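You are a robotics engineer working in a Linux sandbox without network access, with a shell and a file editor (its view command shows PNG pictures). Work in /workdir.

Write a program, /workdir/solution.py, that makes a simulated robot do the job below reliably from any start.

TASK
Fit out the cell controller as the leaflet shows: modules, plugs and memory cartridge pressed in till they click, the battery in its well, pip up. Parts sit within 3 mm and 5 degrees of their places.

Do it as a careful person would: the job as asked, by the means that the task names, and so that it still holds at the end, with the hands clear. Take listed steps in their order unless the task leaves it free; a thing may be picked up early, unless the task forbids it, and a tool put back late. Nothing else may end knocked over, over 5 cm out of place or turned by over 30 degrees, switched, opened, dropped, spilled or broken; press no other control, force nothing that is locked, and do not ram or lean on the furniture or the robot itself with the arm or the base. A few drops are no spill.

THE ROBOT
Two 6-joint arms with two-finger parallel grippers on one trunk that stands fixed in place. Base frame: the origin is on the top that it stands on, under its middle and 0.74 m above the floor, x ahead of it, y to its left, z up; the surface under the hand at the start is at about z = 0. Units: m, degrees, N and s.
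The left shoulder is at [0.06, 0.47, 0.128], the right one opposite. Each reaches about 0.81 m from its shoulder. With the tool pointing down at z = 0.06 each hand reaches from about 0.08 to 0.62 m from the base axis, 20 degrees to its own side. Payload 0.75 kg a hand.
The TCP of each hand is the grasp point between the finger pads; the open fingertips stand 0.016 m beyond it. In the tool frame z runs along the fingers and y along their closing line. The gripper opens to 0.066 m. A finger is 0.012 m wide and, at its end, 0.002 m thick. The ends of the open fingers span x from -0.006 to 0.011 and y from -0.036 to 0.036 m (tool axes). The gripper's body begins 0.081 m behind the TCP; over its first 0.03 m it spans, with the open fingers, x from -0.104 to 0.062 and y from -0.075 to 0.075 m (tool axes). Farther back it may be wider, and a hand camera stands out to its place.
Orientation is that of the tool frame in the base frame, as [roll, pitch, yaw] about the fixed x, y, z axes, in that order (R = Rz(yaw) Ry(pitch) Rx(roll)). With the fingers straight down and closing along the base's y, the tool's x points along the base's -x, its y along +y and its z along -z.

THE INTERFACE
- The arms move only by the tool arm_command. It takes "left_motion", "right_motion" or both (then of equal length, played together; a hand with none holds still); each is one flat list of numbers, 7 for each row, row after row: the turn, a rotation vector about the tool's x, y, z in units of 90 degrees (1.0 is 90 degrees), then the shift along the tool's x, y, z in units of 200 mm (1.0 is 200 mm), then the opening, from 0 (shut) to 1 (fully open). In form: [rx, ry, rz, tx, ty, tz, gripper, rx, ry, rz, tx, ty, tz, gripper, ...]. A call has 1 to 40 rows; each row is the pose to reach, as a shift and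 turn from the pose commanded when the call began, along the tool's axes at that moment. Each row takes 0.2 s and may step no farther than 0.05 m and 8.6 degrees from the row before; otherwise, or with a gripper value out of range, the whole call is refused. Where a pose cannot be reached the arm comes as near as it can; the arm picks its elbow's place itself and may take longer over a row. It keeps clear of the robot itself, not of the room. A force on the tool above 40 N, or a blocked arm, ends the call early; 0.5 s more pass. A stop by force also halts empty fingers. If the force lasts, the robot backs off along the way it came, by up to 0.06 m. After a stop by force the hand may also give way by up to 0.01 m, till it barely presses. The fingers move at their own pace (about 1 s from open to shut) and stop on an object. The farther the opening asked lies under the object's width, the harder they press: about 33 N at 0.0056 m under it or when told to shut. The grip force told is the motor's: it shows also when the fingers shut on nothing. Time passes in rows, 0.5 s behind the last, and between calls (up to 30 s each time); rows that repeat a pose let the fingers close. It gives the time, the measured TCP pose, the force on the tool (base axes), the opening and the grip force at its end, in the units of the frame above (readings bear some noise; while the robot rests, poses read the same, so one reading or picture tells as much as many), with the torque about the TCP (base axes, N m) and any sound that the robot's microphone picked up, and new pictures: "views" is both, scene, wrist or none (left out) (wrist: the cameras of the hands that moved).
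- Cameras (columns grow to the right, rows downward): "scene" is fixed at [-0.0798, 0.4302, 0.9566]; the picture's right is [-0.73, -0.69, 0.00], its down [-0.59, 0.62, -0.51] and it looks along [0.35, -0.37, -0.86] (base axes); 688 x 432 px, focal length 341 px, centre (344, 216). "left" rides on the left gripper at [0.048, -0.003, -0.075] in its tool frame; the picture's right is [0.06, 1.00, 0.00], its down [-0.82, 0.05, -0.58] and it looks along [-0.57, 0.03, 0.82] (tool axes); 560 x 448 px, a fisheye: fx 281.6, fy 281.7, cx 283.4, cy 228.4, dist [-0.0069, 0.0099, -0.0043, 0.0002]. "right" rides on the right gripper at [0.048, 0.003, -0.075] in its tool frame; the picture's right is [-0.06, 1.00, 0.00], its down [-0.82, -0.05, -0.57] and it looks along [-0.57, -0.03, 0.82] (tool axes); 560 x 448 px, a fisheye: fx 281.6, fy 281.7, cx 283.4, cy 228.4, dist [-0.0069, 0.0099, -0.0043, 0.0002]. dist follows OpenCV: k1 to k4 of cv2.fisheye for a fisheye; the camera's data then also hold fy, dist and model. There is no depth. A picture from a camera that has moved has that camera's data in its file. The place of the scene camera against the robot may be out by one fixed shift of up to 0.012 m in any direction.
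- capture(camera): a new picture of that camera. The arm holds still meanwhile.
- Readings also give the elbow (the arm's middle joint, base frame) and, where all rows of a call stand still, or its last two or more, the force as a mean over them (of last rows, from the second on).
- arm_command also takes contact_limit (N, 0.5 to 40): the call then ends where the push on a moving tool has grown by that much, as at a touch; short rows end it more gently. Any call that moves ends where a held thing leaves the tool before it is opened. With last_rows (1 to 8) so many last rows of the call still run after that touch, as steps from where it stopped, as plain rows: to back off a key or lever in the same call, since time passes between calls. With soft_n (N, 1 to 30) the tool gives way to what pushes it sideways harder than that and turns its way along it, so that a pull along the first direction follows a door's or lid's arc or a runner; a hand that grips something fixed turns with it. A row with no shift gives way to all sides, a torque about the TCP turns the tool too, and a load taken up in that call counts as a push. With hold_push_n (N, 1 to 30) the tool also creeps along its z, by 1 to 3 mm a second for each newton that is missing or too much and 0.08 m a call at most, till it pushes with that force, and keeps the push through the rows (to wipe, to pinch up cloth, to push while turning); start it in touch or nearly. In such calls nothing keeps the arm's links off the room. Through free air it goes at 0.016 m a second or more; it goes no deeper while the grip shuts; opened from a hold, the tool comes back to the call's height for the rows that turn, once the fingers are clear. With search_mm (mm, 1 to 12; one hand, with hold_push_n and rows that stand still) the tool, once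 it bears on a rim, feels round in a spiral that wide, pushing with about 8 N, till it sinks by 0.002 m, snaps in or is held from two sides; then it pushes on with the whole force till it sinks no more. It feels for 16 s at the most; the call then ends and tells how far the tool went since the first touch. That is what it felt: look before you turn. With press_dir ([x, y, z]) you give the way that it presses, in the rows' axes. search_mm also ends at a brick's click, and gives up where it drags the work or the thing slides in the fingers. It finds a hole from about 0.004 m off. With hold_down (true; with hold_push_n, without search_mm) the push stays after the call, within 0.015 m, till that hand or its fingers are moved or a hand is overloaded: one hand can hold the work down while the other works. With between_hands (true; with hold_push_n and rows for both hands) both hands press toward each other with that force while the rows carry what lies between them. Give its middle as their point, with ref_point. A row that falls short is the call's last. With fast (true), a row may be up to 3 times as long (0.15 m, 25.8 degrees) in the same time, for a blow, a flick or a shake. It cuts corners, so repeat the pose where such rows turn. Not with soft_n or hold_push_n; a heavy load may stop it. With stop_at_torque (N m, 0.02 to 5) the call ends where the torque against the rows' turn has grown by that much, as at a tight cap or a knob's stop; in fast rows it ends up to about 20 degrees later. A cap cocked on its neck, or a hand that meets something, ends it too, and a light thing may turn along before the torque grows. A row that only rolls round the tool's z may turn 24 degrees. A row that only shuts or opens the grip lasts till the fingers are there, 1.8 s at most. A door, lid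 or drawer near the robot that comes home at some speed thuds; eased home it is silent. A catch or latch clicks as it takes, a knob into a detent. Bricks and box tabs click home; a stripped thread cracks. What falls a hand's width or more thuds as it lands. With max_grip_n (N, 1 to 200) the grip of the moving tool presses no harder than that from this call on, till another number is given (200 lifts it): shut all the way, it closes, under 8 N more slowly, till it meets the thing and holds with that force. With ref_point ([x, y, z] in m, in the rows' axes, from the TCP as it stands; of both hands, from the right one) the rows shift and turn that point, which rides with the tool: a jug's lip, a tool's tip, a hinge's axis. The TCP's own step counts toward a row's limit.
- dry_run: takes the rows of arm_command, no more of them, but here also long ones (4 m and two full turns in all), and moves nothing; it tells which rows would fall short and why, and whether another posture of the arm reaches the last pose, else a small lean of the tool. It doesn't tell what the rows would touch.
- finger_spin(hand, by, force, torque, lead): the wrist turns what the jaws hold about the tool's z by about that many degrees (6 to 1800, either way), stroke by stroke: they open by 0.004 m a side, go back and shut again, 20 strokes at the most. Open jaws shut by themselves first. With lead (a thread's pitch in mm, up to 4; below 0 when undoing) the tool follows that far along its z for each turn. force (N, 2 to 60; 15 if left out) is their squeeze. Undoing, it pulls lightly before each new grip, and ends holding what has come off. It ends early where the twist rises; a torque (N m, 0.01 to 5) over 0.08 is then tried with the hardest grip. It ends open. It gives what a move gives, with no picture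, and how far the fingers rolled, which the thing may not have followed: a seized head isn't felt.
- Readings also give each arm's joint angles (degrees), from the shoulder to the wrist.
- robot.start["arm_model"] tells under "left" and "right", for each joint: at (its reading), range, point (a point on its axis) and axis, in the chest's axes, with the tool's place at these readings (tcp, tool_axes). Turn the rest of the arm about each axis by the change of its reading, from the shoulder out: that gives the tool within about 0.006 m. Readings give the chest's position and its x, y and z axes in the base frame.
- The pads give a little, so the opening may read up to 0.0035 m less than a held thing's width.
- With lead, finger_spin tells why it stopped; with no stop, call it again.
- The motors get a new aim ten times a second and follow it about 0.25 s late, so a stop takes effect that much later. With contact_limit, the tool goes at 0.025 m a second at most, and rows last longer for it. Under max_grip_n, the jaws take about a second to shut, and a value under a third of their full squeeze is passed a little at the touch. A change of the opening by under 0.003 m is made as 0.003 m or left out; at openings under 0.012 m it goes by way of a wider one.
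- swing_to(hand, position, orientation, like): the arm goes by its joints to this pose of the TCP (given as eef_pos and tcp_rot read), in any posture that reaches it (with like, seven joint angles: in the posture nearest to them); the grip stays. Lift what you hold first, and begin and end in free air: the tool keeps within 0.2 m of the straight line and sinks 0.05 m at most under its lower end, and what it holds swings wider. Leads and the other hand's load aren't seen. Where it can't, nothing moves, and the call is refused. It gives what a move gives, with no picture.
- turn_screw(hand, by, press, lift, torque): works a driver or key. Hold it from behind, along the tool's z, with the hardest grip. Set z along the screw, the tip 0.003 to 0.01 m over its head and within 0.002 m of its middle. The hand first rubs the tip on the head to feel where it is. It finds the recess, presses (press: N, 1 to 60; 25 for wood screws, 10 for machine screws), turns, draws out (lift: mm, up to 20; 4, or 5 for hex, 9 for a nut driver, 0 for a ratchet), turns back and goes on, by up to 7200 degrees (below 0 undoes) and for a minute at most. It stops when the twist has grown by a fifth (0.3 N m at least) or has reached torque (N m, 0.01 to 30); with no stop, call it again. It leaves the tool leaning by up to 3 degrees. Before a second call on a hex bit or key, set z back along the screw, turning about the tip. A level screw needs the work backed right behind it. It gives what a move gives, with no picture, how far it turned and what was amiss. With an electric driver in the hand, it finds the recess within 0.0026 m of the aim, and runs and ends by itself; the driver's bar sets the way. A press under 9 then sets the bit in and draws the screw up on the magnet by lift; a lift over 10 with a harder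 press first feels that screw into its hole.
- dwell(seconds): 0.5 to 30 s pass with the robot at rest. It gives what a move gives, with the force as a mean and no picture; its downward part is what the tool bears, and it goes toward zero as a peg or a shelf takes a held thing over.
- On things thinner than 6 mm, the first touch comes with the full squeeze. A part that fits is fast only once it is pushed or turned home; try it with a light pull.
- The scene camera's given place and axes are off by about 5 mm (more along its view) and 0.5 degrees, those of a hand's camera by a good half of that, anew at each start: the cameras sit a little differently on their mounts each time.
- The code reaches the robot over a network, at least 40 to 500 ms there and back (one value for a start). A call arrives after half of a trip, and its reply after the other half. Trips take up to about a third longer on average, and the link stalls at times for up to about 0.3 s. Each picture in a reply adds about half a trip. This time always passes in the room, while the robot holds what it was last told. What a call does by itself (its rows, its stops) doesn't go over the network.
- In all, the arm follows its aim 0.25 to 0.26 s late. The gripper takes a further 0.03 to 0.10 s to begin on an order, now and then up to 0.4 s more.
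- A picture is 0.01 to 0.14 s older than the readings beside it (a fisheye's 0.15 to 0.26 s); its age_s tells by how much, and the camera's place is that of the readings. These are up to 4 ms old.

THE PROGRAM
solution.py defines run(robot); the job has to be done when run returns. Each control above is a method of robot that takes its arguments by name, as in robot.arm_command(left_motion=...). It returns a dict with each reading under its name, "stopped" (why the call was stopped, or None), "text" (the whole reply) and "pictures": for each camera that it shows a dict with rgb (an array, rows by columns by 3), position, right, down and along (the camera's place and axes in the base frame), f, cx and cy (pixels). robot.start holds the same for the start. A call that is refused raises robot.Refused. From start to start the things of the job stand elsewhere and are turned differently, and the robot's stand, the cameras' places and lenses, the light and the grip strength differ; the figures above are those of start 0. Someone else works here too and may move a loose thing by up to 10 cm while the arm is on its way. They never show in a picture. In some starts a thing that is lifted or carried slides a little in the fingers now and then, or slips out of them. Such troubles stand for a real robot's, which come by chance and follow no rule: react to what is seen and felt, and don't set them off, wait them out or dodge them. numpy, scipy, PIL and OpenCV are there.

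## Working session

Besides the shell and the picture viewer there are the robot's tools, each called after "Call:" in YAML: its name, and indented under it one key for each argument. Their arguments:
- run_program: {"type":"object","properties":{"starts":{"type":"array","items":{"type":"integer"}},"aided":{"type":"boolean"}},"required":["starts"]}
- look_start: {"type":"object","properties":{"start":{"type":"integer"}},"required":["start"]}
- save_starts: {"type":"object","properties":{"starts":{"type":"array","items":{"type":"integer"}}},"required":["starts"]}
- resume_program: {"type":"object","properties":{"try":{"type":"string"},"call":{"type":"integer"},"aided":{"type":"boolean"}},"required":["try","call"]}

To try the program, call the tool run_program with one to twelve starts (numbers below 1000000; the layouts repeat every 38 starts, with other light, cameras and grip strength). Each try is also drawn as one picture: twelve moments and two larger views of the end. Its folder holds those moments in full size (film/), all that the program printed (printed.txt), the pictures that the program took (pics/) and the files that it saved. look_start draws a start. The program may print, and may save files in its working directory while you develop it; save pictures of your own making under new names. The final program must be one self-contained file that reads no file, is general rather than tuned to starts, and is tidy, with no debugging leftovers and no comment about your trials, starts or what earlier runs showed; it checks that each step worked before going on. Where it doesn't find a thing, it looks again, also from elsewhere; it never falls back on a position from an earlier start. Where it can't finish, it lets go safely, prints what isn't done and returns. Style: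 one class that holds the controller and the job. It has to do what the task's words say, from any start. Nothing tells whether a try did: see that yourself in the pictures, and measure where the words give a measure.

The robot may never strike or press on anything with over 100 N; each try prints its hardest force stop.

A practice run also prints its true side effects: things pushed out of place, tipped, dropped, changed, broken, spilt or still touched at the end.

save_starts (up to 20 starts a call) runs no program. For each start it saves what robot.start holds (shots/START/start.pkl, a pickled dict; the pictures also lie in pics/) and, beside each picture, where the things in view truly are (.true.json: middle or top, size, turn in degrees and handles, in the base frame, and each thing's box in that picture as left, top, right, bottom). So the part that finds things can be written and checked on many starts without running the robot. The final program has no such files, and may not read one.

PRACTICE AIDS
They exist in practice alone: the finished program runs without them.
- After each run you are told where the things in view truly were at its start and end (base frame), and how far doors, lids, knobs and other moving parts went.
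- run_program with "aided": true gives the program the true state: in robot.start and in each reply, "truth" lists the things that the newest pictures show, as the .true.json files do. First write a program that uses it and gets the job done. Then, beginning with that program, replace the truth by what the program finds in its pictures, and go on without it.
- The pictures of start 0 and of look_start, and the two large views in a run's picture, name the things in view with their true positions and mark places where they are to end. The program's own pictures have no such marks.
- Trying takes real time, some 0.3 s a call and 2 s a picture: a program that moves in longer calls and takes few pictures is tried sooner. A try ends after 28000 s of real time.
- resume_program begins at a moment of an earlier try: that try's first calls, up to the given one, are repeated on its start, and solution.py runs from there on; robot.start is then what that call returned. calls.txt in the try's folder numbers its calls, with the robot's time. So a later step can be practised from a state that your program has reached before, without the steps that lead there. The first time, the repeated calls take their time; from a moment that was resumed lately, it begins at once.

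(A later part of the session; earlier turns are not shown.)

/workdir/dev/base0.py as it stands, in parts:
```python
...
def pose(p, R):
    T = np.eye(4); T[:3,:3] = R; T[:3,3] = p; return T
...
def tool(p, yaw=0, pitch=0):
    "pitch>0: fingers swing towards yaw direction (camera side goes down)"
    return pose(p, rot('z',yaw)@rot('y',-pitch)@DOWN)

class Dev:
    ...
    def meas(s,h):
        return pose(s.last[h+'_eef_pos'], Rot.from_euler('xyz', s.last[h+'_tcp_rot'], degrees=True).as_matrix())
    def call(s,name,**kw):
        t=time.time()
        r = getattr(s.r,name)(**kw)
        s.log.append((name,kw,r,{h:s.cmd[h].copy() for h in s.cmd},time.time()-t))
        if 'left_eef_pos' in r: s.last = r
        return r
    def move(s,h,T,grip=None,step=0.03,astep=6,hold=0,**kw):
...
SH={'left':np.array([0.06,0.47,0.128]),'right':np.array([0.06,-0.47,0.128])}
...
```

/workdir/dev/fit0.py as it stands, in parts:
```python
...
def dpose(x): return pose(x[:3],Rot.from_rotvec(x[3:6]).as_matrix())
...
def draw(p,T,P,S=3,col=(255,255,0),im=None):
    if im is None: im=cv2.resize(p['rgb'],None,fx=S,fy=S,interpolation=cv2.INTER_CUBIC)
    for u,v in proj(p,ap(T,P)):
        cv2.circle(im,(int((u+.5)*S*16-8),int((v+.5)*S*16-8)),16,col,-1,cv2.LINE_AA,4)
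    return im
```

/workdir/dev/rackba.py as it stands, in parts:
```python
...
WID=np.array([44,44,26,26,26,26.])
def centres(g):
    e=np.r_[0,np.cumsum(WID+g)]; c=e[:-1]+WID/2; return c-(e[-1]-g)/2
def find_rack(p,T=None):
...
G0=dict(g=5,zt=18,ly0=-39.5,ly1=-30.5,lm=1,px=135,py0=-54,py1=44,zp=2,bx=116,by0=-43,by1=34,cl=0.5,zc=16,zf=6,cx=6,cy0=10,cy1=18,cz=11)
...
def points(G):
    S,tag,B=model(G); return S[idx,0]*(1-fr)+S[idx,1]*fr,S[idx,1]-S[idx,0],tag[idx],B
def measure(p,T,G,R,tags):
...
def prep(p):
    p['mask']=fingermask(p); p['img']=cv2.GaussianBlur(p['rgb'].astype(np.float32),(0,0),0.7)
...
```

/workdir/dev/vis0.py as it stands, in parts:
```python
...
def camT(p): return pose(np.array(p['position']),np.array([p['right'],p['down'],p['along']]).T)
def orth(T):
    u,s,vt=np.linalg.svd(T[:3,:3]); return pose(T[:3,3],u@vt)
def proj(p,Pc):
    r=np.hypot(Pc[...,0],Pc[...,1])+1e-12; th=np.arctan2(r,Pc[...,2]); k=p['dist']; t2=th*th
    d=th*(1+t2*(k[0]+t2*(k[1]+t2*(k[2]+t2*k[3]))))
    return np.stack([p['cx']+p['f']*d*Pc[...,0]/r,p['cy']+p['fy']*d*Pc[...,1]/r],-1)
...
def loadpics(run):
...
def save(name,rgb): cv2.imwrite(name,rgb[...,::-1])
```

View /workdir/tmp/m.png

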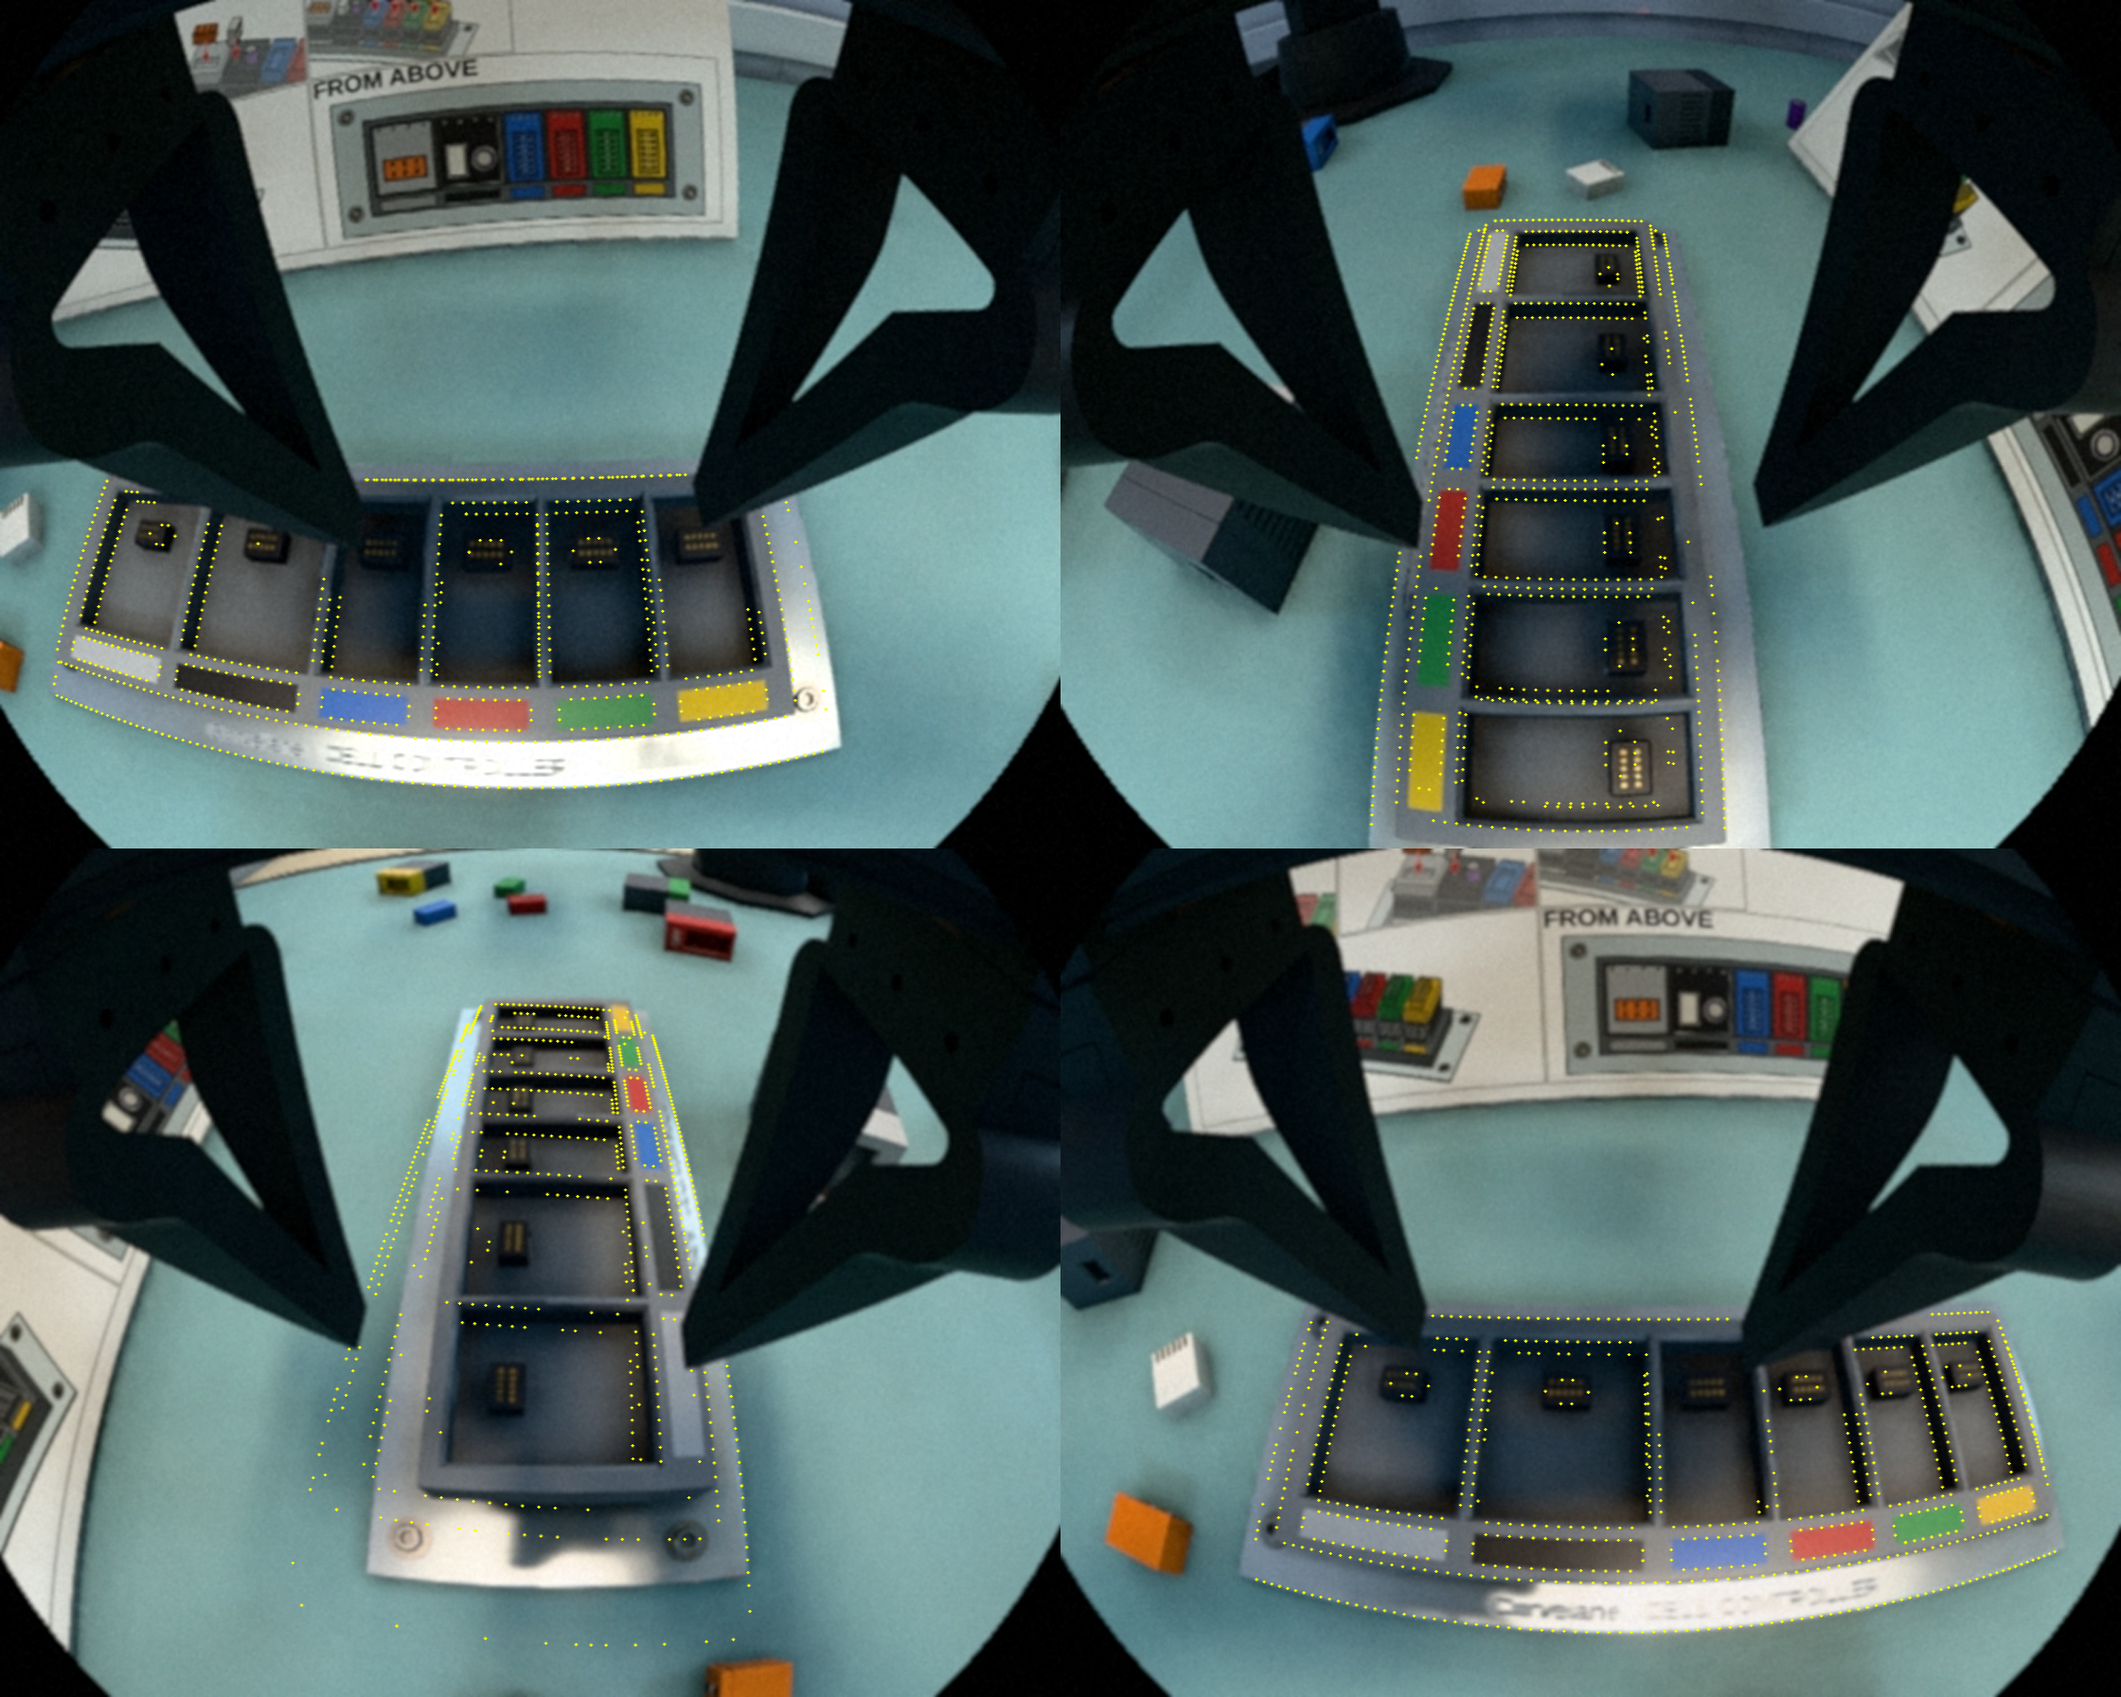

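```bash
cd /workdir; cat > dev/rackba2.py <<'E'
from rackba import *
PP=loadpics('runs/005_start0')[-8:]
for p in PP: prep(p)
def pt(G,n):
    c=centres(G['g'])
    k=n[0]
    if k=='P': return [n[1]*G['px'],G['py%d'%n[2]],G['zp']]
    if k=='B': return [n[1]*G['bx'],G['by%d'%n[2]],G['zt']]
    if k=='L': return [c[n[1]]+n[2]*(WID[n[1]]/2-G['lm']),G['ly%d'%n[3]],G['zt']]
    if k=='C': return [c[n[1]],(G['cy0']+G['cy1'])/2,G['cz']]
A={5:((0,862.5),[(('P',-1,1),373,1599),(('P',-1,0),759,1604),(('P',1,1),472,1025),(('P',1,0),659,1028),(('B',-1,1),425,1513),(('B',-1,0),727,1512),(('L',0,-1,1),684,1480),(('L',0,-1,0),715,1480),(('L',2,-1,1),648,1186),(('L',2,-1,0),673,1186),(('L',2,1,1),641,1140),(('L',2,1,0),665,1140),(('L',5,1,1),622,1023),(('C',0),514,1410),(('C',1),521,1262)]),
2:((0,0),[(('P',1,0),854,760),(('P',-1,0),52,705),(('L',5,1,0),782,720),(('L',5,1,1),777,692),(('L',5,-1,0),692,733),(('L',5,-1,1),688,704),(('L',2,-1,1),326,702),(('L',2,-1,0),323,729),(('L',2,1,0),416,738),(('L',2,1,1),417,709),(('L',0,-1,1),78,645),(('L',0,-1,0),73,667),(('C',5),711,549),(('C',4),604,560),(('C',3),493,561),(('C',1),265,551),(('C',0),153,541)]),
6:((1078,862.5),[(('P',-1,0),1261,1601),(('P',1,0),2100,1573),(('L',0,-1,1),1324,1534),(('L',0,-1,0),1321,1560),(('L',0,1,0),1471,1585),(('L',5,1,1),2064,1508),(('L',5,1,0),2069,1533),(('C',0),1425,1404),(('C',1),1591,1414),(('C',2),1735,1412),(('C',3),1834,1409),(('C',4),1922,1404),(('C',5),1997,1397)]),
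3:((1078,0),[(('L',5,1,0),1429,821),(('L',5,1,1),1464,824),(('L',5,-1,0),1435,724),(('L',5,-1,1),1470,726),(('L',2,-1,0),1478,410),(('L',2,-1,1),1503,410),(('C',5),1657,778),(('C',4),1654,656),(('C',3),1648,547),(('C',1),1639,356),(('C',0),1635,270),(('B',1,1),1754,856)])}
V=list(A); P=[PP[v] for v in V]
Ts=[find_rack(p)[0] for p in P]
G=dict(G0); keys=['ly0','lm','px','py0','py1','zp','bx','by0','by1','cy1','cz']
sc=np.array([.001,.001,.001,.01,.01,.01])
def f(x):
    g=dict(G,**{k:G[k]+x[j] for j,k in enumerate(keys)}); r=[]
    for v,p,T,y in zip(V,P,Ts,x[len(keys):].reshape(-1,6)*sc):
        X=np.array([pt(g,a[0]) for a in A[v][1]])/1000
        uv=np.array([560,448])-.5-(np.array([a[1:] for a in A[v][1]])-A[v][0])/1.925
        r.append((proj(p,ap(T@dpose(y),X))-uv).ravel())
    return np.concatenate(r)
s=least_squares(f,np.zeros(len(keys)+24));x=s.x;print(np.std(s.fun))
G.update({k:G[k]+x[j] for j,k in enumerate(keys)}); Ts=[T@dpose(y) for T,y in zip(Ts,x[len(keys):].reshape(-1,6)*sc)]
print({k:round(float(v),2) for k,v in G.items()})
G['cy0'],G['cy1']=(G['cy0']+G['cy1'])/2-4,(G['cy0']+G['cy1'])/2+4
keys=[k for k in G if k not in('g','zt')]
for R in (4,3,3,2,2,2):
    M=[measure(p,T,G,R,[0,1,2,3,4,5]) for p,T in zip(P,Ts)]
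    def f(x,split=False):
        X=points(dict(G,**{k:G[k]+x[j] for j,k in enumerate(keys)}))[0]; x=x[len(keys):].reshape(-1,6)*sc
        r=[((proj(p,ap(T@dpose(y),X[m[0]]))-m[1])*m[2]).sum(1) for p,T,m,y in zip(P,Ts,M,x)]
        return np.concatenate(r)
    x=least_squares(f,np.zeros(len(keys)+6*len(P)),loss='cauchy',f_scale=0.5).x
    r=f(x); tg=np.concatenate([m[3] for m in M])
    G.update({k:G[k]+x[j] for j,k in enumerate(keys)})
    Ts=[T@dpose(y) for T,y in zip(Ts,x[len(keys):].reshape(-1,6)*sc)]
    print({k:round(float(v),2) for k,v in G.items()},[round(float(np.median(abs(r[tg==t]))),2) for t in range(6)])
ims=[]
for p,T,m in zip(P,Ts,M):
    Wr=orth(camT(p))@T
    print(p['hand'],Wr[:3,3]*1000,Rot.from_matrix(Wr[:3,:3]).as_euler('ZYX',degrees=True).round(2))
    ims.append(draw(p,T,points(G)[0][m[0]],2)[::-1,::-1])
save('tmp/m.png',np.hstack([ims[0][:,300:800],ims[3][:,300:800]]))
pickle.dump((G,Ts),open('tmp/rackba.pkl','wb'))
E
python3 dev/rackba2.py
```

```text
0.6266236031416236
{'g': 5.0, 'zt': 18.0, 'ly0': -38.46, 'ly1': -30.5, 'lm': 0.81, 'px': 140.09, 'py0': -55.83, 'py1': 49.58, 'zp': -2.14, 'bx': 116.13, 'by0': -41.17, 'by1': 32.66, 'cl': 0.5, 'zc': 16.0, 'zf': 6.0, 'cx': 6.0, 'cy0': 10.0, 'cy1': 14.98, 'cz': 12.63}
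{'g': 5.0, 'zt': 18.0, 'ly0': -38.53, 'ly1': -30.55, 'lm': 1.0, 'px': 139.5, 'py0': -55.33, 'py1': 49.81, 'zp': -1.26, 'bx': 115.81, 'by0': -41.5, 'by1': 33.17, 'cl': 0.83, 'zc': 15.75, 'zf': 7.79, 'cx': 6.64, 'cy0': 7.44, 'cy1': 14.94, 'cz': 14.9} [0.18, 0.33, 0.6, 0.7, 0.21, 0.33]
{'g': 5.0, 'zt': 18.0, 'ly0': -38.53, 'ly1': -30.56, 'lm': 1.01, 'px': 139.41, 'py0': -55.31, 'py1': 49.87, 'zp': -1.21, 'bx': 115.72, 'by0': -41.5, 'by1': 33.2, 'cl': 0.92, 'zc': 15.7, 'zf': 7.76, 'cx': 6.77, 'cy0': 7.36, 'cy1': 14.95, 'cz': 14.92} [0.18, 0.31, 0.69, 0.39, 0.2, 0.31]
{'g': 5.0, 'zt': 18.0, 'ly0': -38.56, 'ly1': -30.58, 'lm': 1.01, 'px': 139.43, 'py0': -55.31, 'py1': 49.93, 'zp': -1.23, 'bx': 115.71, 'by0': -41.52, 'by1': 33.24, 'cl': 0.98, 'zc': 15.68, 'zf': 7.75, 'cx': 6.78, 'cy0': 7.31, 'cy1': 14.95, 'cz': 15.0} [0.19, 0.3, 0.64, 0.38, 0.21, 0.31]
{'g': 5.0, 'zt': 18.0, 'ly0': -38.52, 'ly1': -30.54, 'lm': 1.0, 'px': 139.54, 'py0': -55.26, 'py1': 50.11, 'zp': -1.25, 'bx': 115.76, 'by0': -41.5, 'by1': 33.36, 'cl': 0.96, 'zc': 15.83, 'zf': 7.81, 'cx': 6.87, 'cy0': 7.42, 'cy1': 15.03, 'cz': 15.0} [0.19, 0.29, 0.44, 0.34, 0.2, 0.28]
{'g': 5.0, 'zt': 18.0, 'ly0': -38.48, 'ly1': -30.5, 'lm': 1.01, 'px': 139.54, 'py0': -55.22, 'py1': 50.19, 'zp': -1.26, 'bx': 115.77, 'by0': -41.46, 'by1': 33.4, 'cl': 0.95, 'zc': 15.91, 'zf': 7.87, 'cx': 6.88, 'cy0': 7.44, 'cy1': 15.06, 'cz': 15.06} [0.19, 0.31, 0.43, 0.31, 0.2, 0.27]
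{'g': 5.0, 'zt': 18.0, 'ly0': -38.48, 'ly1': -30.5, 'lm': 1.02, 'px': 139.55, 'py0': -55.21, 'py1': 50.22, 'zp': -1.26, 'bx': 115.78, 'by0': -41.46, 'by1': 33.42, 'cl': 0.94, 'zc': 15.93, 'zf': 7.88, 'cx': 6.89, 'cy0': 7.45, 'cy1': 15.07, 'cz': 15.04} [0.2, 0.32, 0.42, 0.32, 0.2, 0.27]
left [294.8863  26.1869   3.2416] [-88.16  -1.4   -1.67]
right [296.851   22.2187  -1.3604] [-93.43  -1.66   0.51]
left [296.8274  30.2935   1.614 ] [-88.28  -1.16  -1.2 ]
right [301.2292  20.113   -1.141 ] [-93.59  -2.17   0.75]
```

View /workdir/tmp/m.png

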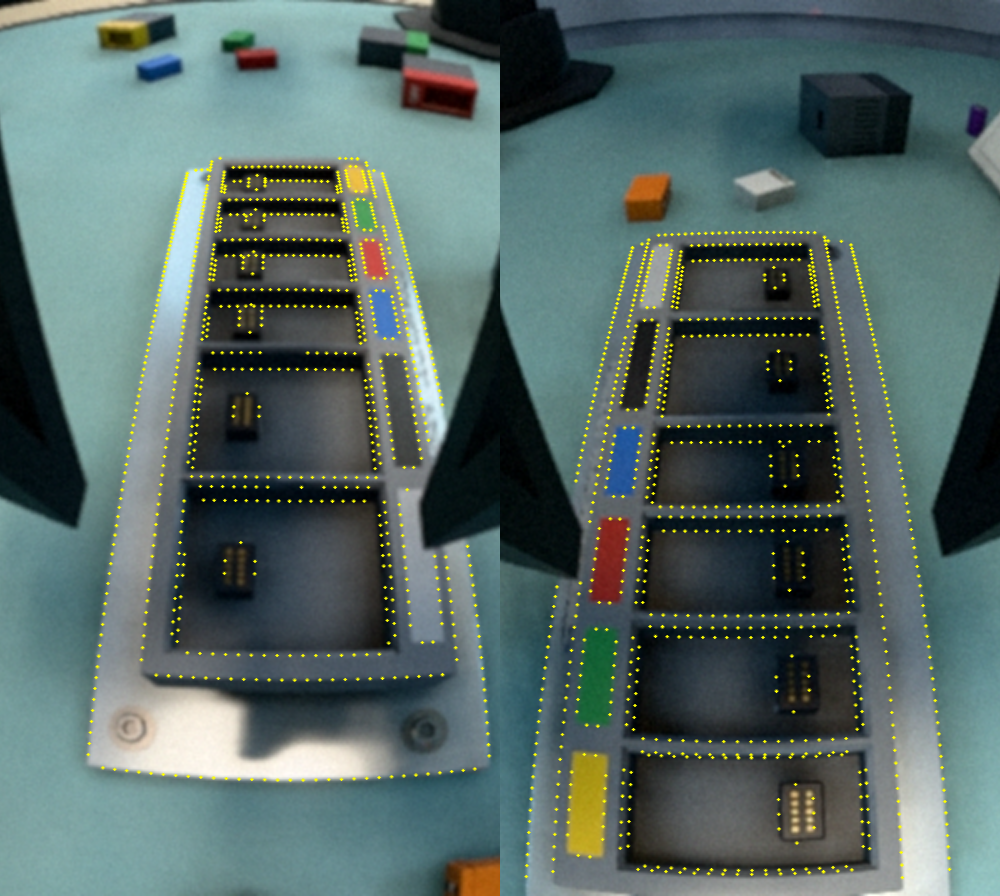

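```bash
cd /workdir; cat >> dev/base0.py <<'E'
RTOOL=np.array([[0,0,1.],[0,1,0],[-1,0,0]])
SG={'left':np.array([-1,1,1,-1,1,-1.]),'right':np.ones(6)}
def _r(ax,a):
    c,s=np.cos(np.radians(a)),np.sin(np.radians(a))
    return np.array([[1,0,0],[0,c,-s],[0,s,c]] if ax==0 else [[c,0,s],[0,1,0],[-s,0,c]] if ax==1 else [[c,-s,0],[s,c,0],[0,0,1]])
def chain(h,q):
    "q in canonical signs; returns joint points, axes, tool pose"
    p=SH[h].copy(); R=np.eye(3); pts=[];axs=[]
    for ax,a,link in zip((2,1,1,0,1,0),(q[0],q[1],q[2]-90,q[3],q[4],q[5]),((0,0,0),(.06,0,.3),(.3,0,0),(0,0,0),(0,0,0),(.1997,0,0))):
        pts.append(p);axs.append(R[:,ax]); R=R@_r(ax,a); p=p+R@link
    return np.array(pts),np.array(axs),pose(p,R@RTOOL)
def fk(h,q): return chain(h,q)[2]
def qread(r,h): return np.delete(np.array(r[h+'_joint angles']),2)*SG[h]
def ik(h,T):
    w=T[:3,3]-0.1997*T[:3,2]-SH[h]; q1=np.degrees(np.arctan2(w[1],w[0])); r=np.hypot(w[0],w[1]); d=np.hypot(r,w[2])
    a=np.hypot(.06,.3); c=(a*a+d*d-.09)/(2*a*d)
    if abs(c)>1: return None
    up=np.degrees(np.arctan2(r,w[2])-np.arccos(c)); q2=up-np.degrees(np.arctan2(.06,.3))
    q3=np.degrees(np.arctan2(r-a*np.sin(np.radians(up)),w[2]-a*np.cos(np.radians(up))))-q2
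    M=(_r(2,q1)@_r(1,q2+q3-90)).T@T[:3,:3]@RTOOL.T
    q5=np.degrees(np.arccos(np.clip(M[0,0],-1,1))); q4=np.degrees(np.arctan2(M[1,0],-M[2,0])); q6=np.degrees(np.arctan2(M[0,1],M[0,2]))
    return np.array([q1,q2,q3,q4,q5,q6])
def rpy(T): return [float(x) for x in Rot.from_matrix(T[:3,:3]).as_euler('xyz',degrees=True)]
E
python3 - <<'E'
import sys; sys.path.insert(0,'dev')
from vis0 import *
L=pickle.load(open('runs/005_start0/log.pkl','rb'))
for l in L[::6]:
    r=l[2]
    for h in SH:
        T=pose(r[h+'_eef_pos'],Rot.from_euler('xyz',r[h+'_tcp_rot'],degrees=True).as_matrix())
        q=qread(r,h); print(h,(fk(h,q)[:3,3]-T[:3,3])*1000,ik(h,T)-q)
E
cat > dev/e3.py <<'E'
def run(robot):
    d=Dev(robot); rng=np.random.default_rng(1)
    def swing(h,T):
        r=d.call('swing_to',hand=h,position=[float(x) for x in T[:3,3]],orientation=rpy(T)); d.cmd[h]=T.copy()
        d.log[-1][3][h]=T.copy()
        print('swing',(d.meas(h)[:3,3]-T[:3,3])*1000,qread(r,h)-ik(h,T),r['t'],r['stopped'])
        return r
    try:
        r=swing('right',tool([0.25,-0.3,0.2],0,0)); print(r['text'])
        print(d.call('dry_run',right_motion=[0,0,0,0,0,0,1, 0,0,0,-3,0,0,1]))
        print(d.call('dry_run',right_motion=[0,0,0,0,0,0,1]))
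        swing('left',tool([0.25,0.3,0.2],0,0))
        for h,sg in (('left',1),('right',-1)):
            for P in (tool([0.25,0.3*sg,0.15],0,0),tool([0.28,0.02*sg,0.13],-90*sg,0),tool([0.25,0.2*sg,0.15],30,35)):
                swing(h,P); q0=ik(h,P)
                for k in range(10):
                    q=q0+rng.uniform(-1,1,6)*np.array([1,1,1,2,2,2])*(2.5 if k%2 else 1)
                    d.move(h,fk(h,q),hold=k%3)
                    if k==9:
                        for j in range(3): d.call('dwell',seconds=0.5+2*j)
                # ramp in small steps
                q=q0.copy()
                for k in range(14):
                    q=q+0.2*(1 if k<7 else -1)*np.array([1,1,-1,2,2,2])
                    d.move(h,fk(h,q))
            swing(h,tool([0.25,0.3*sg,0.2],0,0))
    finally:
        d.save()
E
cat dev/base0.py dev/e3.py > solution.py
```

```text
left [ 0.1112 -0.5601  0.6324] [ 0.0387 -0.0642  0.2052  0.006  -0.06   -0.0577]
right [0.2743 0.0486 0.207 ] [ 0.0325 -0.0904  0.1824 -0.0217 -0.1321  0.0268]
left [0.3997 0.1644 0.1735] [-0.0715 -0.0534  0.1075  0.0225 -0.1029 -0.0859]
right [ 0.3829 -0.312   0.1137] [ 0.0943 -0.0854  0.1057 -0.0028 -0.1145  0.1843]
left [ 0.543   0.0227 -0.157 ] [-0.0247 -0.0787  0.0775 -0.087  -0.0037 -0.0736]
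right [0.4085 0.4908 0.3436] [-0.035  -0.1062  0.1699  0.0034 -0.0542  0.0499]
left [ 0.1809 -0.1409 -0.4761] [ 0.0255 -0.0839 -0.0019 -0.0737  0.1021  0.0905]
right [-0.0288  0.3846 -0.1661] [-0.0279 -0.0858  0.0522 -0.0541 -0.0388  0.0599]
left [-0.1778 -0.2246 -0.0722] [ 0.0236 -0.0994  0.0841  0.0474 -0.1382  0.0441]
right [ 0.424  -0.1687 -0.3848] [ 0.0525 -0.1362  0.0696  0.03   -0.0326  0.0961]
left [ 0.3873 -0.1481  0.2422] [-0.0385 -0.1049  0.1508  0.0275 -0.0996 -0.1186]
right [0.32   0.5304 0.089 ] [-0.0676 -0.093   0.1213  0.0299 -0.0251 -0.0329]
left [ 0.4849 -0.0383 -0.24  ] [-0.117  -0.1439  0.0963  0.1025 -0.0453 -0.0948]
right [0.1558 0.3717 0.065 ] [ 0.0029 -0.065   0.0901 -0.0262 -0.0316  0.1348]
left [ 0.1822 -0.2658 -0.0239] [ 0.0083 -0.0894  0.084   0.02   -0.0439  0.0396]
right [-0.2456  0.4236  0.1884] [-0.0436 -0.0477  0.118   0.0008 -0.0662  0.1217]
left [ 0.0787 -0.1929  0.292 ] [ 0.0084  0.006   0.0501  0.0199 -0.0059 -0.0606]
right [0.459  0.4734 0.3978] [ 0.0301 -0.0623  0.1866 -0.0255 -0.0522  0.0828]
```

Call:
run_program:
  starts: [1,2,3]
  aided: true

```text
start 1: the program ran to its end; ended at 232 s after 174 calls; force stops 0; side effects: none; picture: runs/006_start1/film.png
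truly, at the start (base frame, m): backup battery middle [0.118, 0.17, 0.013], turned -84.0 degrees; power module middle [0.35, 0.156, 0.022], turned -74.0 degrees; processor module middle [0.43, 0.332, 0.022], turned -140.0 degrees; input module middle [0.284, 0.252, 0.013], turned 108.0 degrees; output module middle [0.287, -0.261, 0.013], turned 150.0 degrees; analogue module middle [0.407, -0.375, 0.013], turned 20.0 degrees; safety module middle [0.401, -0.189, 0.013], turned 74.0 degrees; blue terminal plug middle [0.393, -0.273, 0.007], turned 173.0 degrees; red terminal plug middle [0.253, 0.133, 0.007], turned 151.0 degrees; green terminal plug middle [0.124, -0.351, 0.007], turned -166.0 degrees; yellow terminal plug middle [0.329, -0.464, 0.007], turned -9.0 degrees; orange supply plug middle [0.358, 0.282, 0.007], turned 57.0 degrees; memory cartridge middle [0.183, 0.244, 0.006], turned 109.0 degrees; leaflet middle [0.569, -0.033, 0.133], turned -92.0 degrees
truly, at the end (base frame, m): backup battery middle [0.118, 0.17, 0.013], turned -84.0 degrees; power module middle [0.35, 0.156, 0.022], turned -74.0 degrees; processor module middle [0.43, 0.332, 0.022], turned -140.0 degrees; input module middle [0.284, 0.252, 0.013], turned 108.0 degrees; output module middle [0.287, -0.261, 0.013], turned 150.0 degrees; analogue module middle [0.407, -0.375, 0.013], turned 20.0 degrees; safety module middle [0.401, -0.189, 0.013], turned 74.0 degrees; blue terminal plug middle [0.393, -0.273, 0.007], turned 173.0 degrees; red terminal plug middle [0.253, 0.133, 0.007], turned 151.0 degrees; green terminal plug middle [0.124, -0.351, 0.007], turned -166.0 degrees; yellow terminal plug middle [0.329, -0.464, 0.007], turned -9.0 degrees; orange supply plug middle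 [0.358, 0.282, 0.007], turned 57.0 degrees; memory cartridge middle [0.183, 0.244, 0.006], turned 109.0 degrees; leaflet middle [0.569, -0.033, 0.133], turned -92.0 degrees
 50.9] None t 206.6 real 0.7
move right [ 0.2487 -0.1995  0.1493] err [ 0.5343 -0.7575 -3.6636] [ 0.4  0.5 -0. ] F [1.2, 2.1, -0.6] q [66.9, -19.0, 0.0, 132.5, -30.4, 42.5, 55.8] None t 217.2 real 0.5
move right [ 0.2473 -0.1991  0.1485] err [ 1.3887 -0.9122 -3.43  ] [ 0.2  0.2 -0.4] F [2.3, 3.8, 0.9] q [66.9, -19.0, 0.0, 132.6, -30.2, 42.5, 55.9] None t 218.2 real 0.5
move right [ 0.2459 -0.1986  0.1478] err [ 0.4632 -2.5639 -3.9995] [ 0.3  0.3 -0.5] F [-1.1, -4.2, -1.8] q [67.3, -18.9, 0.0, 132.6, -29.8, 43.1, 56.3] None t 219.2 real 0.5
move right [ 0.2445 -0.1982  0.1471] err [-0.5423 -3.8127 -5.4722] [ 0.6  0.7 -0.3] F [-0.9, -4.3, -2.8] q [67.5, -18.7, 0.0, 132.5, -29.3, 43.8, 57.0] None t 220.2 real 0.7
move right [ 0.2431 -0.1977  0.1463] err [-0.428  -3.9583 -5.8485] [ 0.7  0.7 -0.2] F [-0.7, -5.3, -3.2] q [67.7, -18.5, 0.0, 132.4, -28.9, 44.2, 57.5] None t 221.1 real 0.6
move right [ 0.2417 -0.1973  0.1456] err [ 0.2062 -4.5007 -5.0285] [ 0.5  0.6 -0.4] F [-1.8, -4.8, -1.9] q [67.7, -18.4, 0.0, 132.2, -28.4, 44.4, 57.4] None t 222.1 real 0.6
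move right [ 0.2402 -0.1969  0.1449] err [-0.7401 -3.6397 -5.3124] [ 0.5  0.7 -0.1] F [-0.6, -4.4, -1.9] q [68.1, -18.2, 0.0, 131.9, -27.9, 44.9, 58.2] None t 223.0 real 0.6
move right [ 0.2417 -0.1973  0.1456] err [-1.8938 -3.3007 -5.9285] [ 0.6  1.  -0.1] F [-1.2, -0.8, -1.1] q [68.1, -18.2, 0.0, 131.9, -28.0, 44.9, 57.7] None t 224.0 real 0.6
move right [ 0.2431 -0.1977  0.1463] err [-1.828  -1.5583 -5.3485] [0.4 1.  0.1] F [-0.5, 1.7, 0.8] q [68.0, -18.2, 0.0, 131.9, -28.4, 44.4, 57.6] None t 224.9 real 0.5
move right [ 0.2445 -0.1982  0.1471] err [-1.5423 -1.4127 -5.5722] [ 0.5  1.2 -0. ] F [0.4, 3.1, 0.7] q [67.7, -18.2, 0.0, 131.9, -28.6, 44.1, 56.8] None t 225.9 real 0.5
move right [ 0.2459 -0.1986  0.1478] err [-1.7368 -0.1639 -6.1995] [0.4 1.  0. ] F [1.1, 6.7, 1.0] q [67.7, -18.2, 0.0, 132.2, -29.3, 43.4, 56.8] None t 226.9 real 0.4
move right [ 0.2473 -0.1991  0.1485] err [-1.8113 -0.0122 -6.03  ] [0.3 1.1 0.1] F [2.8, 6.8, 1.0] q [67.4, -18.4, 0.0, 132.4, -29.6, 43.0, 56.5] None t 227.8 real 0.4
move right [ 0.2487 -0.1995  0.1493] err [-1.3657 -0.4575 -6.2636] [ 0.8  1.1 -0. ] F [2.4, 6.7, 0.8] q [67.4, -18.5, 0.0, 132.5, -30.5, 43.0, 56.4] None t 228.8 real 0.5
move right [ 0.25 -0.2   0.15] err [-2.4  0.1 -6.6] [0.7 1.2 0.2] F [1.6, 6.4, 1.1] q [67.4, -18.6, 0.0, 132.7, -30.8, 42.7, 56.3] None t 229.7 real 0.7
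swing [-1.5 -1.5 -6.4] [ 0.2798  0.3706  0.8708 -0.3    -0.3414  0.0798] 231.5 None

start 2: the program ran to its end; ended at 255 s after 174 calls; force stops 0; side effects: none; picture: runs/006_start2/film.png
truly, at the start (base frame, m): backup battery middle [0.318, 0.112, 0.013], turned 52.0 degrees; power module middle [0.174, 0.329, 0.022], turned 76.0 degrees; processor module middle [0.376, 0.261, 0.022], turned 107.0 degrees; input module middle [0.169, 0.166, 0.013], turned 52.0 degrees; output module middle [0.423, -0.143, 0.013], turned -88.0 degrees; analogue module middle [0.23, -0.472, 0.013], turned 140.0 degrees; safety module middle [0.375, -0.401, 0.013], turned 133.0 degrees; blue terminal plug middle [0.313, -0.305, 0.007], turned -163.0 degrees; red terminal plug middle [0.413, -0.027, 0.007], turned 63.0 degrees; green terminal plug middle [0.41, -0.23, 0.007], turned 128.0 degrees; yellow terminal plug middle [0.314, -0.251, 0.007], turned -99.0 degrees; orange supply plug middle [0.398, 0.076, 0.007], turned -7.0 degrees; memory cartridge middle [0.383, 0.184, 0.006], turned 65.0 degrees; leaflet middle [0.617, -0.064, 0.133], turned -78.0 degrees
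truly, at the end (base frame, m): backup battery middle [0.318, 0.112, 0.013], turned 52.0 degrees; power module middle [0.174, 0.329, 0.022], turned 76.0 degrees; processor module middle [0.376, 0.261, 0.022], turned 107.0 degrees; input module middle [0.169, 0.166, 0.013], turned 52.0 degrees; output module middle [0.423, -0.143, 0.013], turned -88.0 degrees; analogue module middle [0.23, -0.472, 0.013], turned 140.0 degrees; safety module middle [0.375, -0.401, 0.013], turned 133.0 degrees; blue terminal plug middle [0.313, -0.305, 0.007], turned -163.0 degrees; red terminal plug middle [0.413, -0.027, 0.007], turned 63.0 degrees; green terminal plug middle [0.41, -0.23, 0.007], turned 128.0 degrees; yellow terminal plug middle [0.314, -0.251, 0.007], turned -99.0 degrees; orange supply plug middle [0.398, 0.076, 0.007], turned -7.0 degrees; memory cartridge middle [0.383, 0.184, 0.006], turned 65.0 degrees; leaflet middle [0.617, -0.064, 0.133], turned -78.0 degrees
51.0] None t 227.6 real 0.6
move right [ 0.2487 -0.1995  0.1493] err [-0.5657 -1.8575 -4.1636] [0.3 0.7 0. ] F [0.8, 0.0, -0.1] q [67.0, -19.2, 0.0, 132.8, -30.2, 42.5, 55.9] None t 238.8 real 0.6
move right [ 0.2473 -0.1991  0.1485] err [-0.4113 -2.4122 -4.13  ] [ 0.2  0.5 -0.1] F [0.2, -1.2, -0.8] q [67.0, -19.2, 0.0, 132.8, -29.8, 42.7, 55.9] None t 240.0 real 0.7
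move right [ 0.2459 -0.1986  0.1478] err [-1.1368 -3.3639 -4.1995] [ 0.4  0.4 -0.1] F [-0.1, -2.3, -1.6] q [67.4, -19.1, 0.0, 132.8, -29.7, 43.3, 56.8] None t 241.1 real 0.7
move right [ 0.2445 -0.1982  0.1471] err [-1.7423 -3.1127 -4.6722] [0.2 0.4 0.2] F [-0.6, -3.0, -0.6] q [67.8, -19.0, 0.0, 132.7, -29.4, 43.4, 57.7] None t 242.2 real 0.7
move right [ 0.2431 -0.1977  0.1463] err [-2.428  -3.9583 -5.9485] [ 0.3  0.8 -0.4] F [-3.1, -4.4, -2.6] q [67.8, -18.7, 0.0, 132.6, -28.5, 44.0, 57.0] None t 243.2 real 0.7
move right [ 0.2417 -0.1973  0.1456] err [-1.2938 -4.6007 -5.2285] [ 0.4  0.8 -0.2] F [-2.9, -5.8, -2.4] q [67.9, -18.5, 0.0, 132.3, -28.1, 44.5, 57.5] None t 244.3 real 0.6
move right [ 0.2402 -0.1969  0.1449] err [-0.8401 -4.7397 -6.7124] [ 0.6  0.9 -0.2] F [-1.8, -5.7, -2.9] q [68.1, -18.1, 0.0, 132.1, -27.9, 44.9, 58.1] None t 245.4 real 0.6
move right [ 0.2417 -0.1973  0.1456] err [-1.9938 -2.8007 -6.6285] [ 0.5  1.  -0. ] F [-0.5, 0.7, -0.4] q [68.0, -18.1, 0.0, 132.1, -28.0, 44.6, 57.8] None t 246.5 real 0.7
move right [ 0.2431 -0.1977  0.1463] err [-1.428  -2.3583 -6.1485] [ 0.7  0.9 -0.1] F [0.8, 2.3, -0.1] q [68.0, -18.1, 0.0, 132.1, -28.9, 44.4, 57.8] None t 247.6 real 0.5
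move right [ 0.2445 -0.1982  0.1471] err [-2.1423 -1.1127 -6.3722] [0.6 1.  0.1] F [1.4, 5.8, 0.8] q [67.9, -18.1, 0.0, 132.1, -29.1, 43.9, 57.5] None t 248.7 real 0.5
move right [ 0.2459 -0.1986  0.1478] err [-0.7368 -1.2639 -5.8995] [0.8 0.8 0. ] F [3.2, 7.2, 1.0] q [67.6, -18.2, 0.0, 132.2, -29.8, 43.7, 57.2] None t 249.8 real 0.6
move right [ 0.2473 -0.1991  0.1485] err [-1.0113 -0.3122 -5.33  ] [ 0.4  0.8 -0.3] F [2.6, 8.2, 0.8] q [67.4, -18.6, 0.0, 132.4, -29.8, 43.0, 56.1] None t 250.9 real 0.7
move right [ 0.2487 -0.1995  0.1493] err [-0.4657 -1.3575 -5.9636] [ 0.7  0.7 -0.3] F [3.2, 6.8, 1.4] q [67.2, -18.8, 0.0, 132.8, -30.7, 42.7, 56.2] None t 251.9 real 0.7
move right [ 0.25 -0.2   0.15] err [-1.  -0.6 -5.8] [ 0.3  1.  -0. ] F [3.5, 7.6, 1.0] q [66.9, -19.0, 0.0, 132.8, -30.5, 42.2, 55.5] None t 253.0 real 0.7
swing [-1.7 -1.4 -6.7] [ 0.0798  0.3706  0.8708 -0.1    -0.4414 -0.0202] 254.9 None

start 3: the program ran to its end; ended at 228 s after 174 calls; force stops 0; side effects: none; picture: runs/006_start3/film.png
truly, at the start (base frame, m): backup battery middle [0.381, 0.391, 0.013], turned -153.0 degrees; power module middle [0.279, 0.297, 0.022], turned 109.0 degrees; processor module middle [0.093, -0.086, 0.022], turned 22.0 degrees; input module middle [0.164, 0.03, 0.013], turned 102.0 degrees; output module middle [0.142, -0.341, 0.013], turned 12.0 degrees; analogue module middle [0.301, -0.401, 0.013], turned -29.0 degrees; safety module middle [0.191, -0.088, 0.013], turned -107.0 degrees; blue terminal plug middle [0.39, -0.132, 0.007], turned 126.0 degrees; red terminal plug middle [0.225, -0.304, 0.007], turned 95.0 degrees; green terminal plug middle [0.563, -0.405, 0.007], turned 51.0 degrees; yellow terminal plug middle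 [0.436, -0.432, 0.007], turned -150.0 degrees; orange supply plug middle [0.386, 0.021, 0.007], turned 123.0 degrees; memory cartridge middle [0.304, 0.208, 0.006], turned -65.0 degrees; leaflet middle [0.554, 0.01, 0.133], turned -86.0 degrees
truly, at the end (base frame, m): backup battery middle [0.381, 0.391, 0.013], turned -153.0 degrees; power module middle [0.279, 0.297, 0.022], turned 109.0 degrees; processor module middle [0.093, -0.086, 0.022], turned 22.0 degrees; input module middle [0.164, 0.03, 0.013], turned 102.0 degrees; output module middle [0.142, -0.341, 0.013], turned 12.0 degrees; analogue module middle [0.301, -0.401, 0.013], turned -29.0 degrees; safety module middle [0.191, -0.088, 0.013], turned -107.0 degrees; blue terminal plug middle [0.39, -0.132, 0.007], turned 126.0 degrees; red terminal plug middle [0.225, -0.304, 0.007], turned 95.0 degrees; green terminal plug middle [0.563, -0.405, 0.007], turned 51.0 degrees; yellow terminal plug middle [0.436, -0.432, 0.007], turned -150.0 degrees; orange supply plug middle [0.386, 0.021, 0.007], turned 123.0 degrees; memory cartridge middle [0.304, 0.208, 0.006], turned -65.0 degrees; leaflet middle [0.554, 0.01, 0.133], turned -86.0 degrees
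50.8] None t 203.2 real 0.6
move right [ 0.2487 -0.1995  0.1493] err [ 0.4343 -0.7575 -2.3636] [ 0.3  0.7 -0.4] F [-1.5, -0.5, -1.0] q [66.8, -19.1, 0.0, 132.3, -29.9, 42.8, 55.0] None t 213.8 real 0.6
move right [ 0.2473 -0.1991  0.1485] err [ 0.8887 -0.3122 -1.83  ] [0.2 0.2 0. ] F [0.3, -1.0, 2.1] q [67.0, -19.0, 0.0, 132.3, -29.9, 42.8, 56.0] None t 214.7 real 0.5
move right [ 0.2459 -0.1986  0.1478] err [ 0.0632 -1.1639 -2.5995] [ 0.3  0.2 -0. ] F [0.3, -2.7, 0.6] q [67.3, -18.9, 0.0, 132.3, -29.6, 43.2, 56.6] None t 215.6 real 0.6
move right [ 0.2445 -0.1982  0.1471] err [-0.0423 -1.8127 -4.0722] [ 0.4  0.5 -0.1] F [-0.9, -4.1, -0.5] q [67.5, -18.6, 0.0, 132.3, -29.2, 43.6, 57.0] None t 216.5 real 0.6
move right [ 0.2431 -0.1977  0.1463] err [ 0.272  -2.0583 -3.6485] [ 0.2  0.1 -0. ] F [0.9, -1.5, 0.0] q [67.7, -18.6, 0.0, 132.3, -29.2, 43.7, 57.8] None t 217.5 real 0.5
move right [ 0.2417 -0.1973  0.1456] err [-0.1938 -3.2007 -4.3285] [ 0.2  0.4 -0.3] F [-0.5, -4.5, -1.6] q [67.8, -18.5, 0.0, 132.3, -28.4, 44.0, 57.5] None t 218.4 real 0.6
move right [ 0.2402 -0.1969  0.1449] err [-0.4401 -4.2397 -5.7124] [ 0.5  0.7 -0.3] F [-2.1, -6.3, -2.9] q [68.0, -18.2, 0.0, 132.1, -27.9, 44.7, 57.9] None t 219.3 real 0.5
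move right [ 0.2417 -0.1973  0.1456] err [-1.8938 -3.7007 -6.3285] [ 0.5  1.1 -0. ] F [-0.4, -2.6, 0.0] q [68.0, -18.2, 0.0, 132.0, -27.9, 44.7, 57.6] None t 220.2 real 0.7
move right [ 0.2431 -0.1977  0.1463] err [-1.628  -1.9583 -5.5485] [ 0.4  0.8 -0. ] F [0.5, 3.3, 1.1] q [68.0, -18.2, 0.0, 132.0, -28.6, 44.2, 57.6] None t 221.2 real 0.6
move right [ 0.2445 -0.1982  0.1471] err [-1.4423 -2.1127 -6.2722] [ 0.6  1.2 -0.3] F [2.1, 4.8, -0.5] q [67.6, -18.2, 0.0, 132.1, -28.6, 44.1, 56.6] None t 222.1 real 0.5
move right [ 0.2459 -0.1986  0.1478] err [-1.7368 -0.8639 -5.9995] [ 0.6  1.2 -0.2] F [1.9, 5.2, 0.6] q [67.6, -18.2, 0.0, 132.1, -29.1, 43.8, 56.5] None t 223.1 real 0.5
move right [ 0.2473 -0.1991  0.1485] err [-2.0113 -0.0122 -5.73  ] [0.5 1.2 0. ] F [2.7, 7.9, 1.5] q [67.5, -18.4, 0.0, 132.2, -29.6, 43.4, 56.4] None t 224.0 real 0.5
move right [ 0.2487 -0.1995  0.1493] err [-1.6657  0.0425 -5.5636] [0.4 1.  0. ] F [1.5, 6.8, 0.9] q [67.3, -18.7, 0.0, 132.5, -30.1, 42.7, 56.1] None t 224.9 real 0.5
move right [ 0.25 -0.2   0.15] err [-1.8 -0.8 -5.5] [ 0.3  1.  -0.3] F [3.1, 6.8, 0.8] q [67.0, -19.1, 0.0, 132.8, -30.4, 42.4, 55.3] None t 225.8 real 0.5
swing [-1.9 -1.3 -5.3] [ 0.0798  0.3706  0.6708 -0.1    -0.1414 -0.0202] 227.6 None
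```

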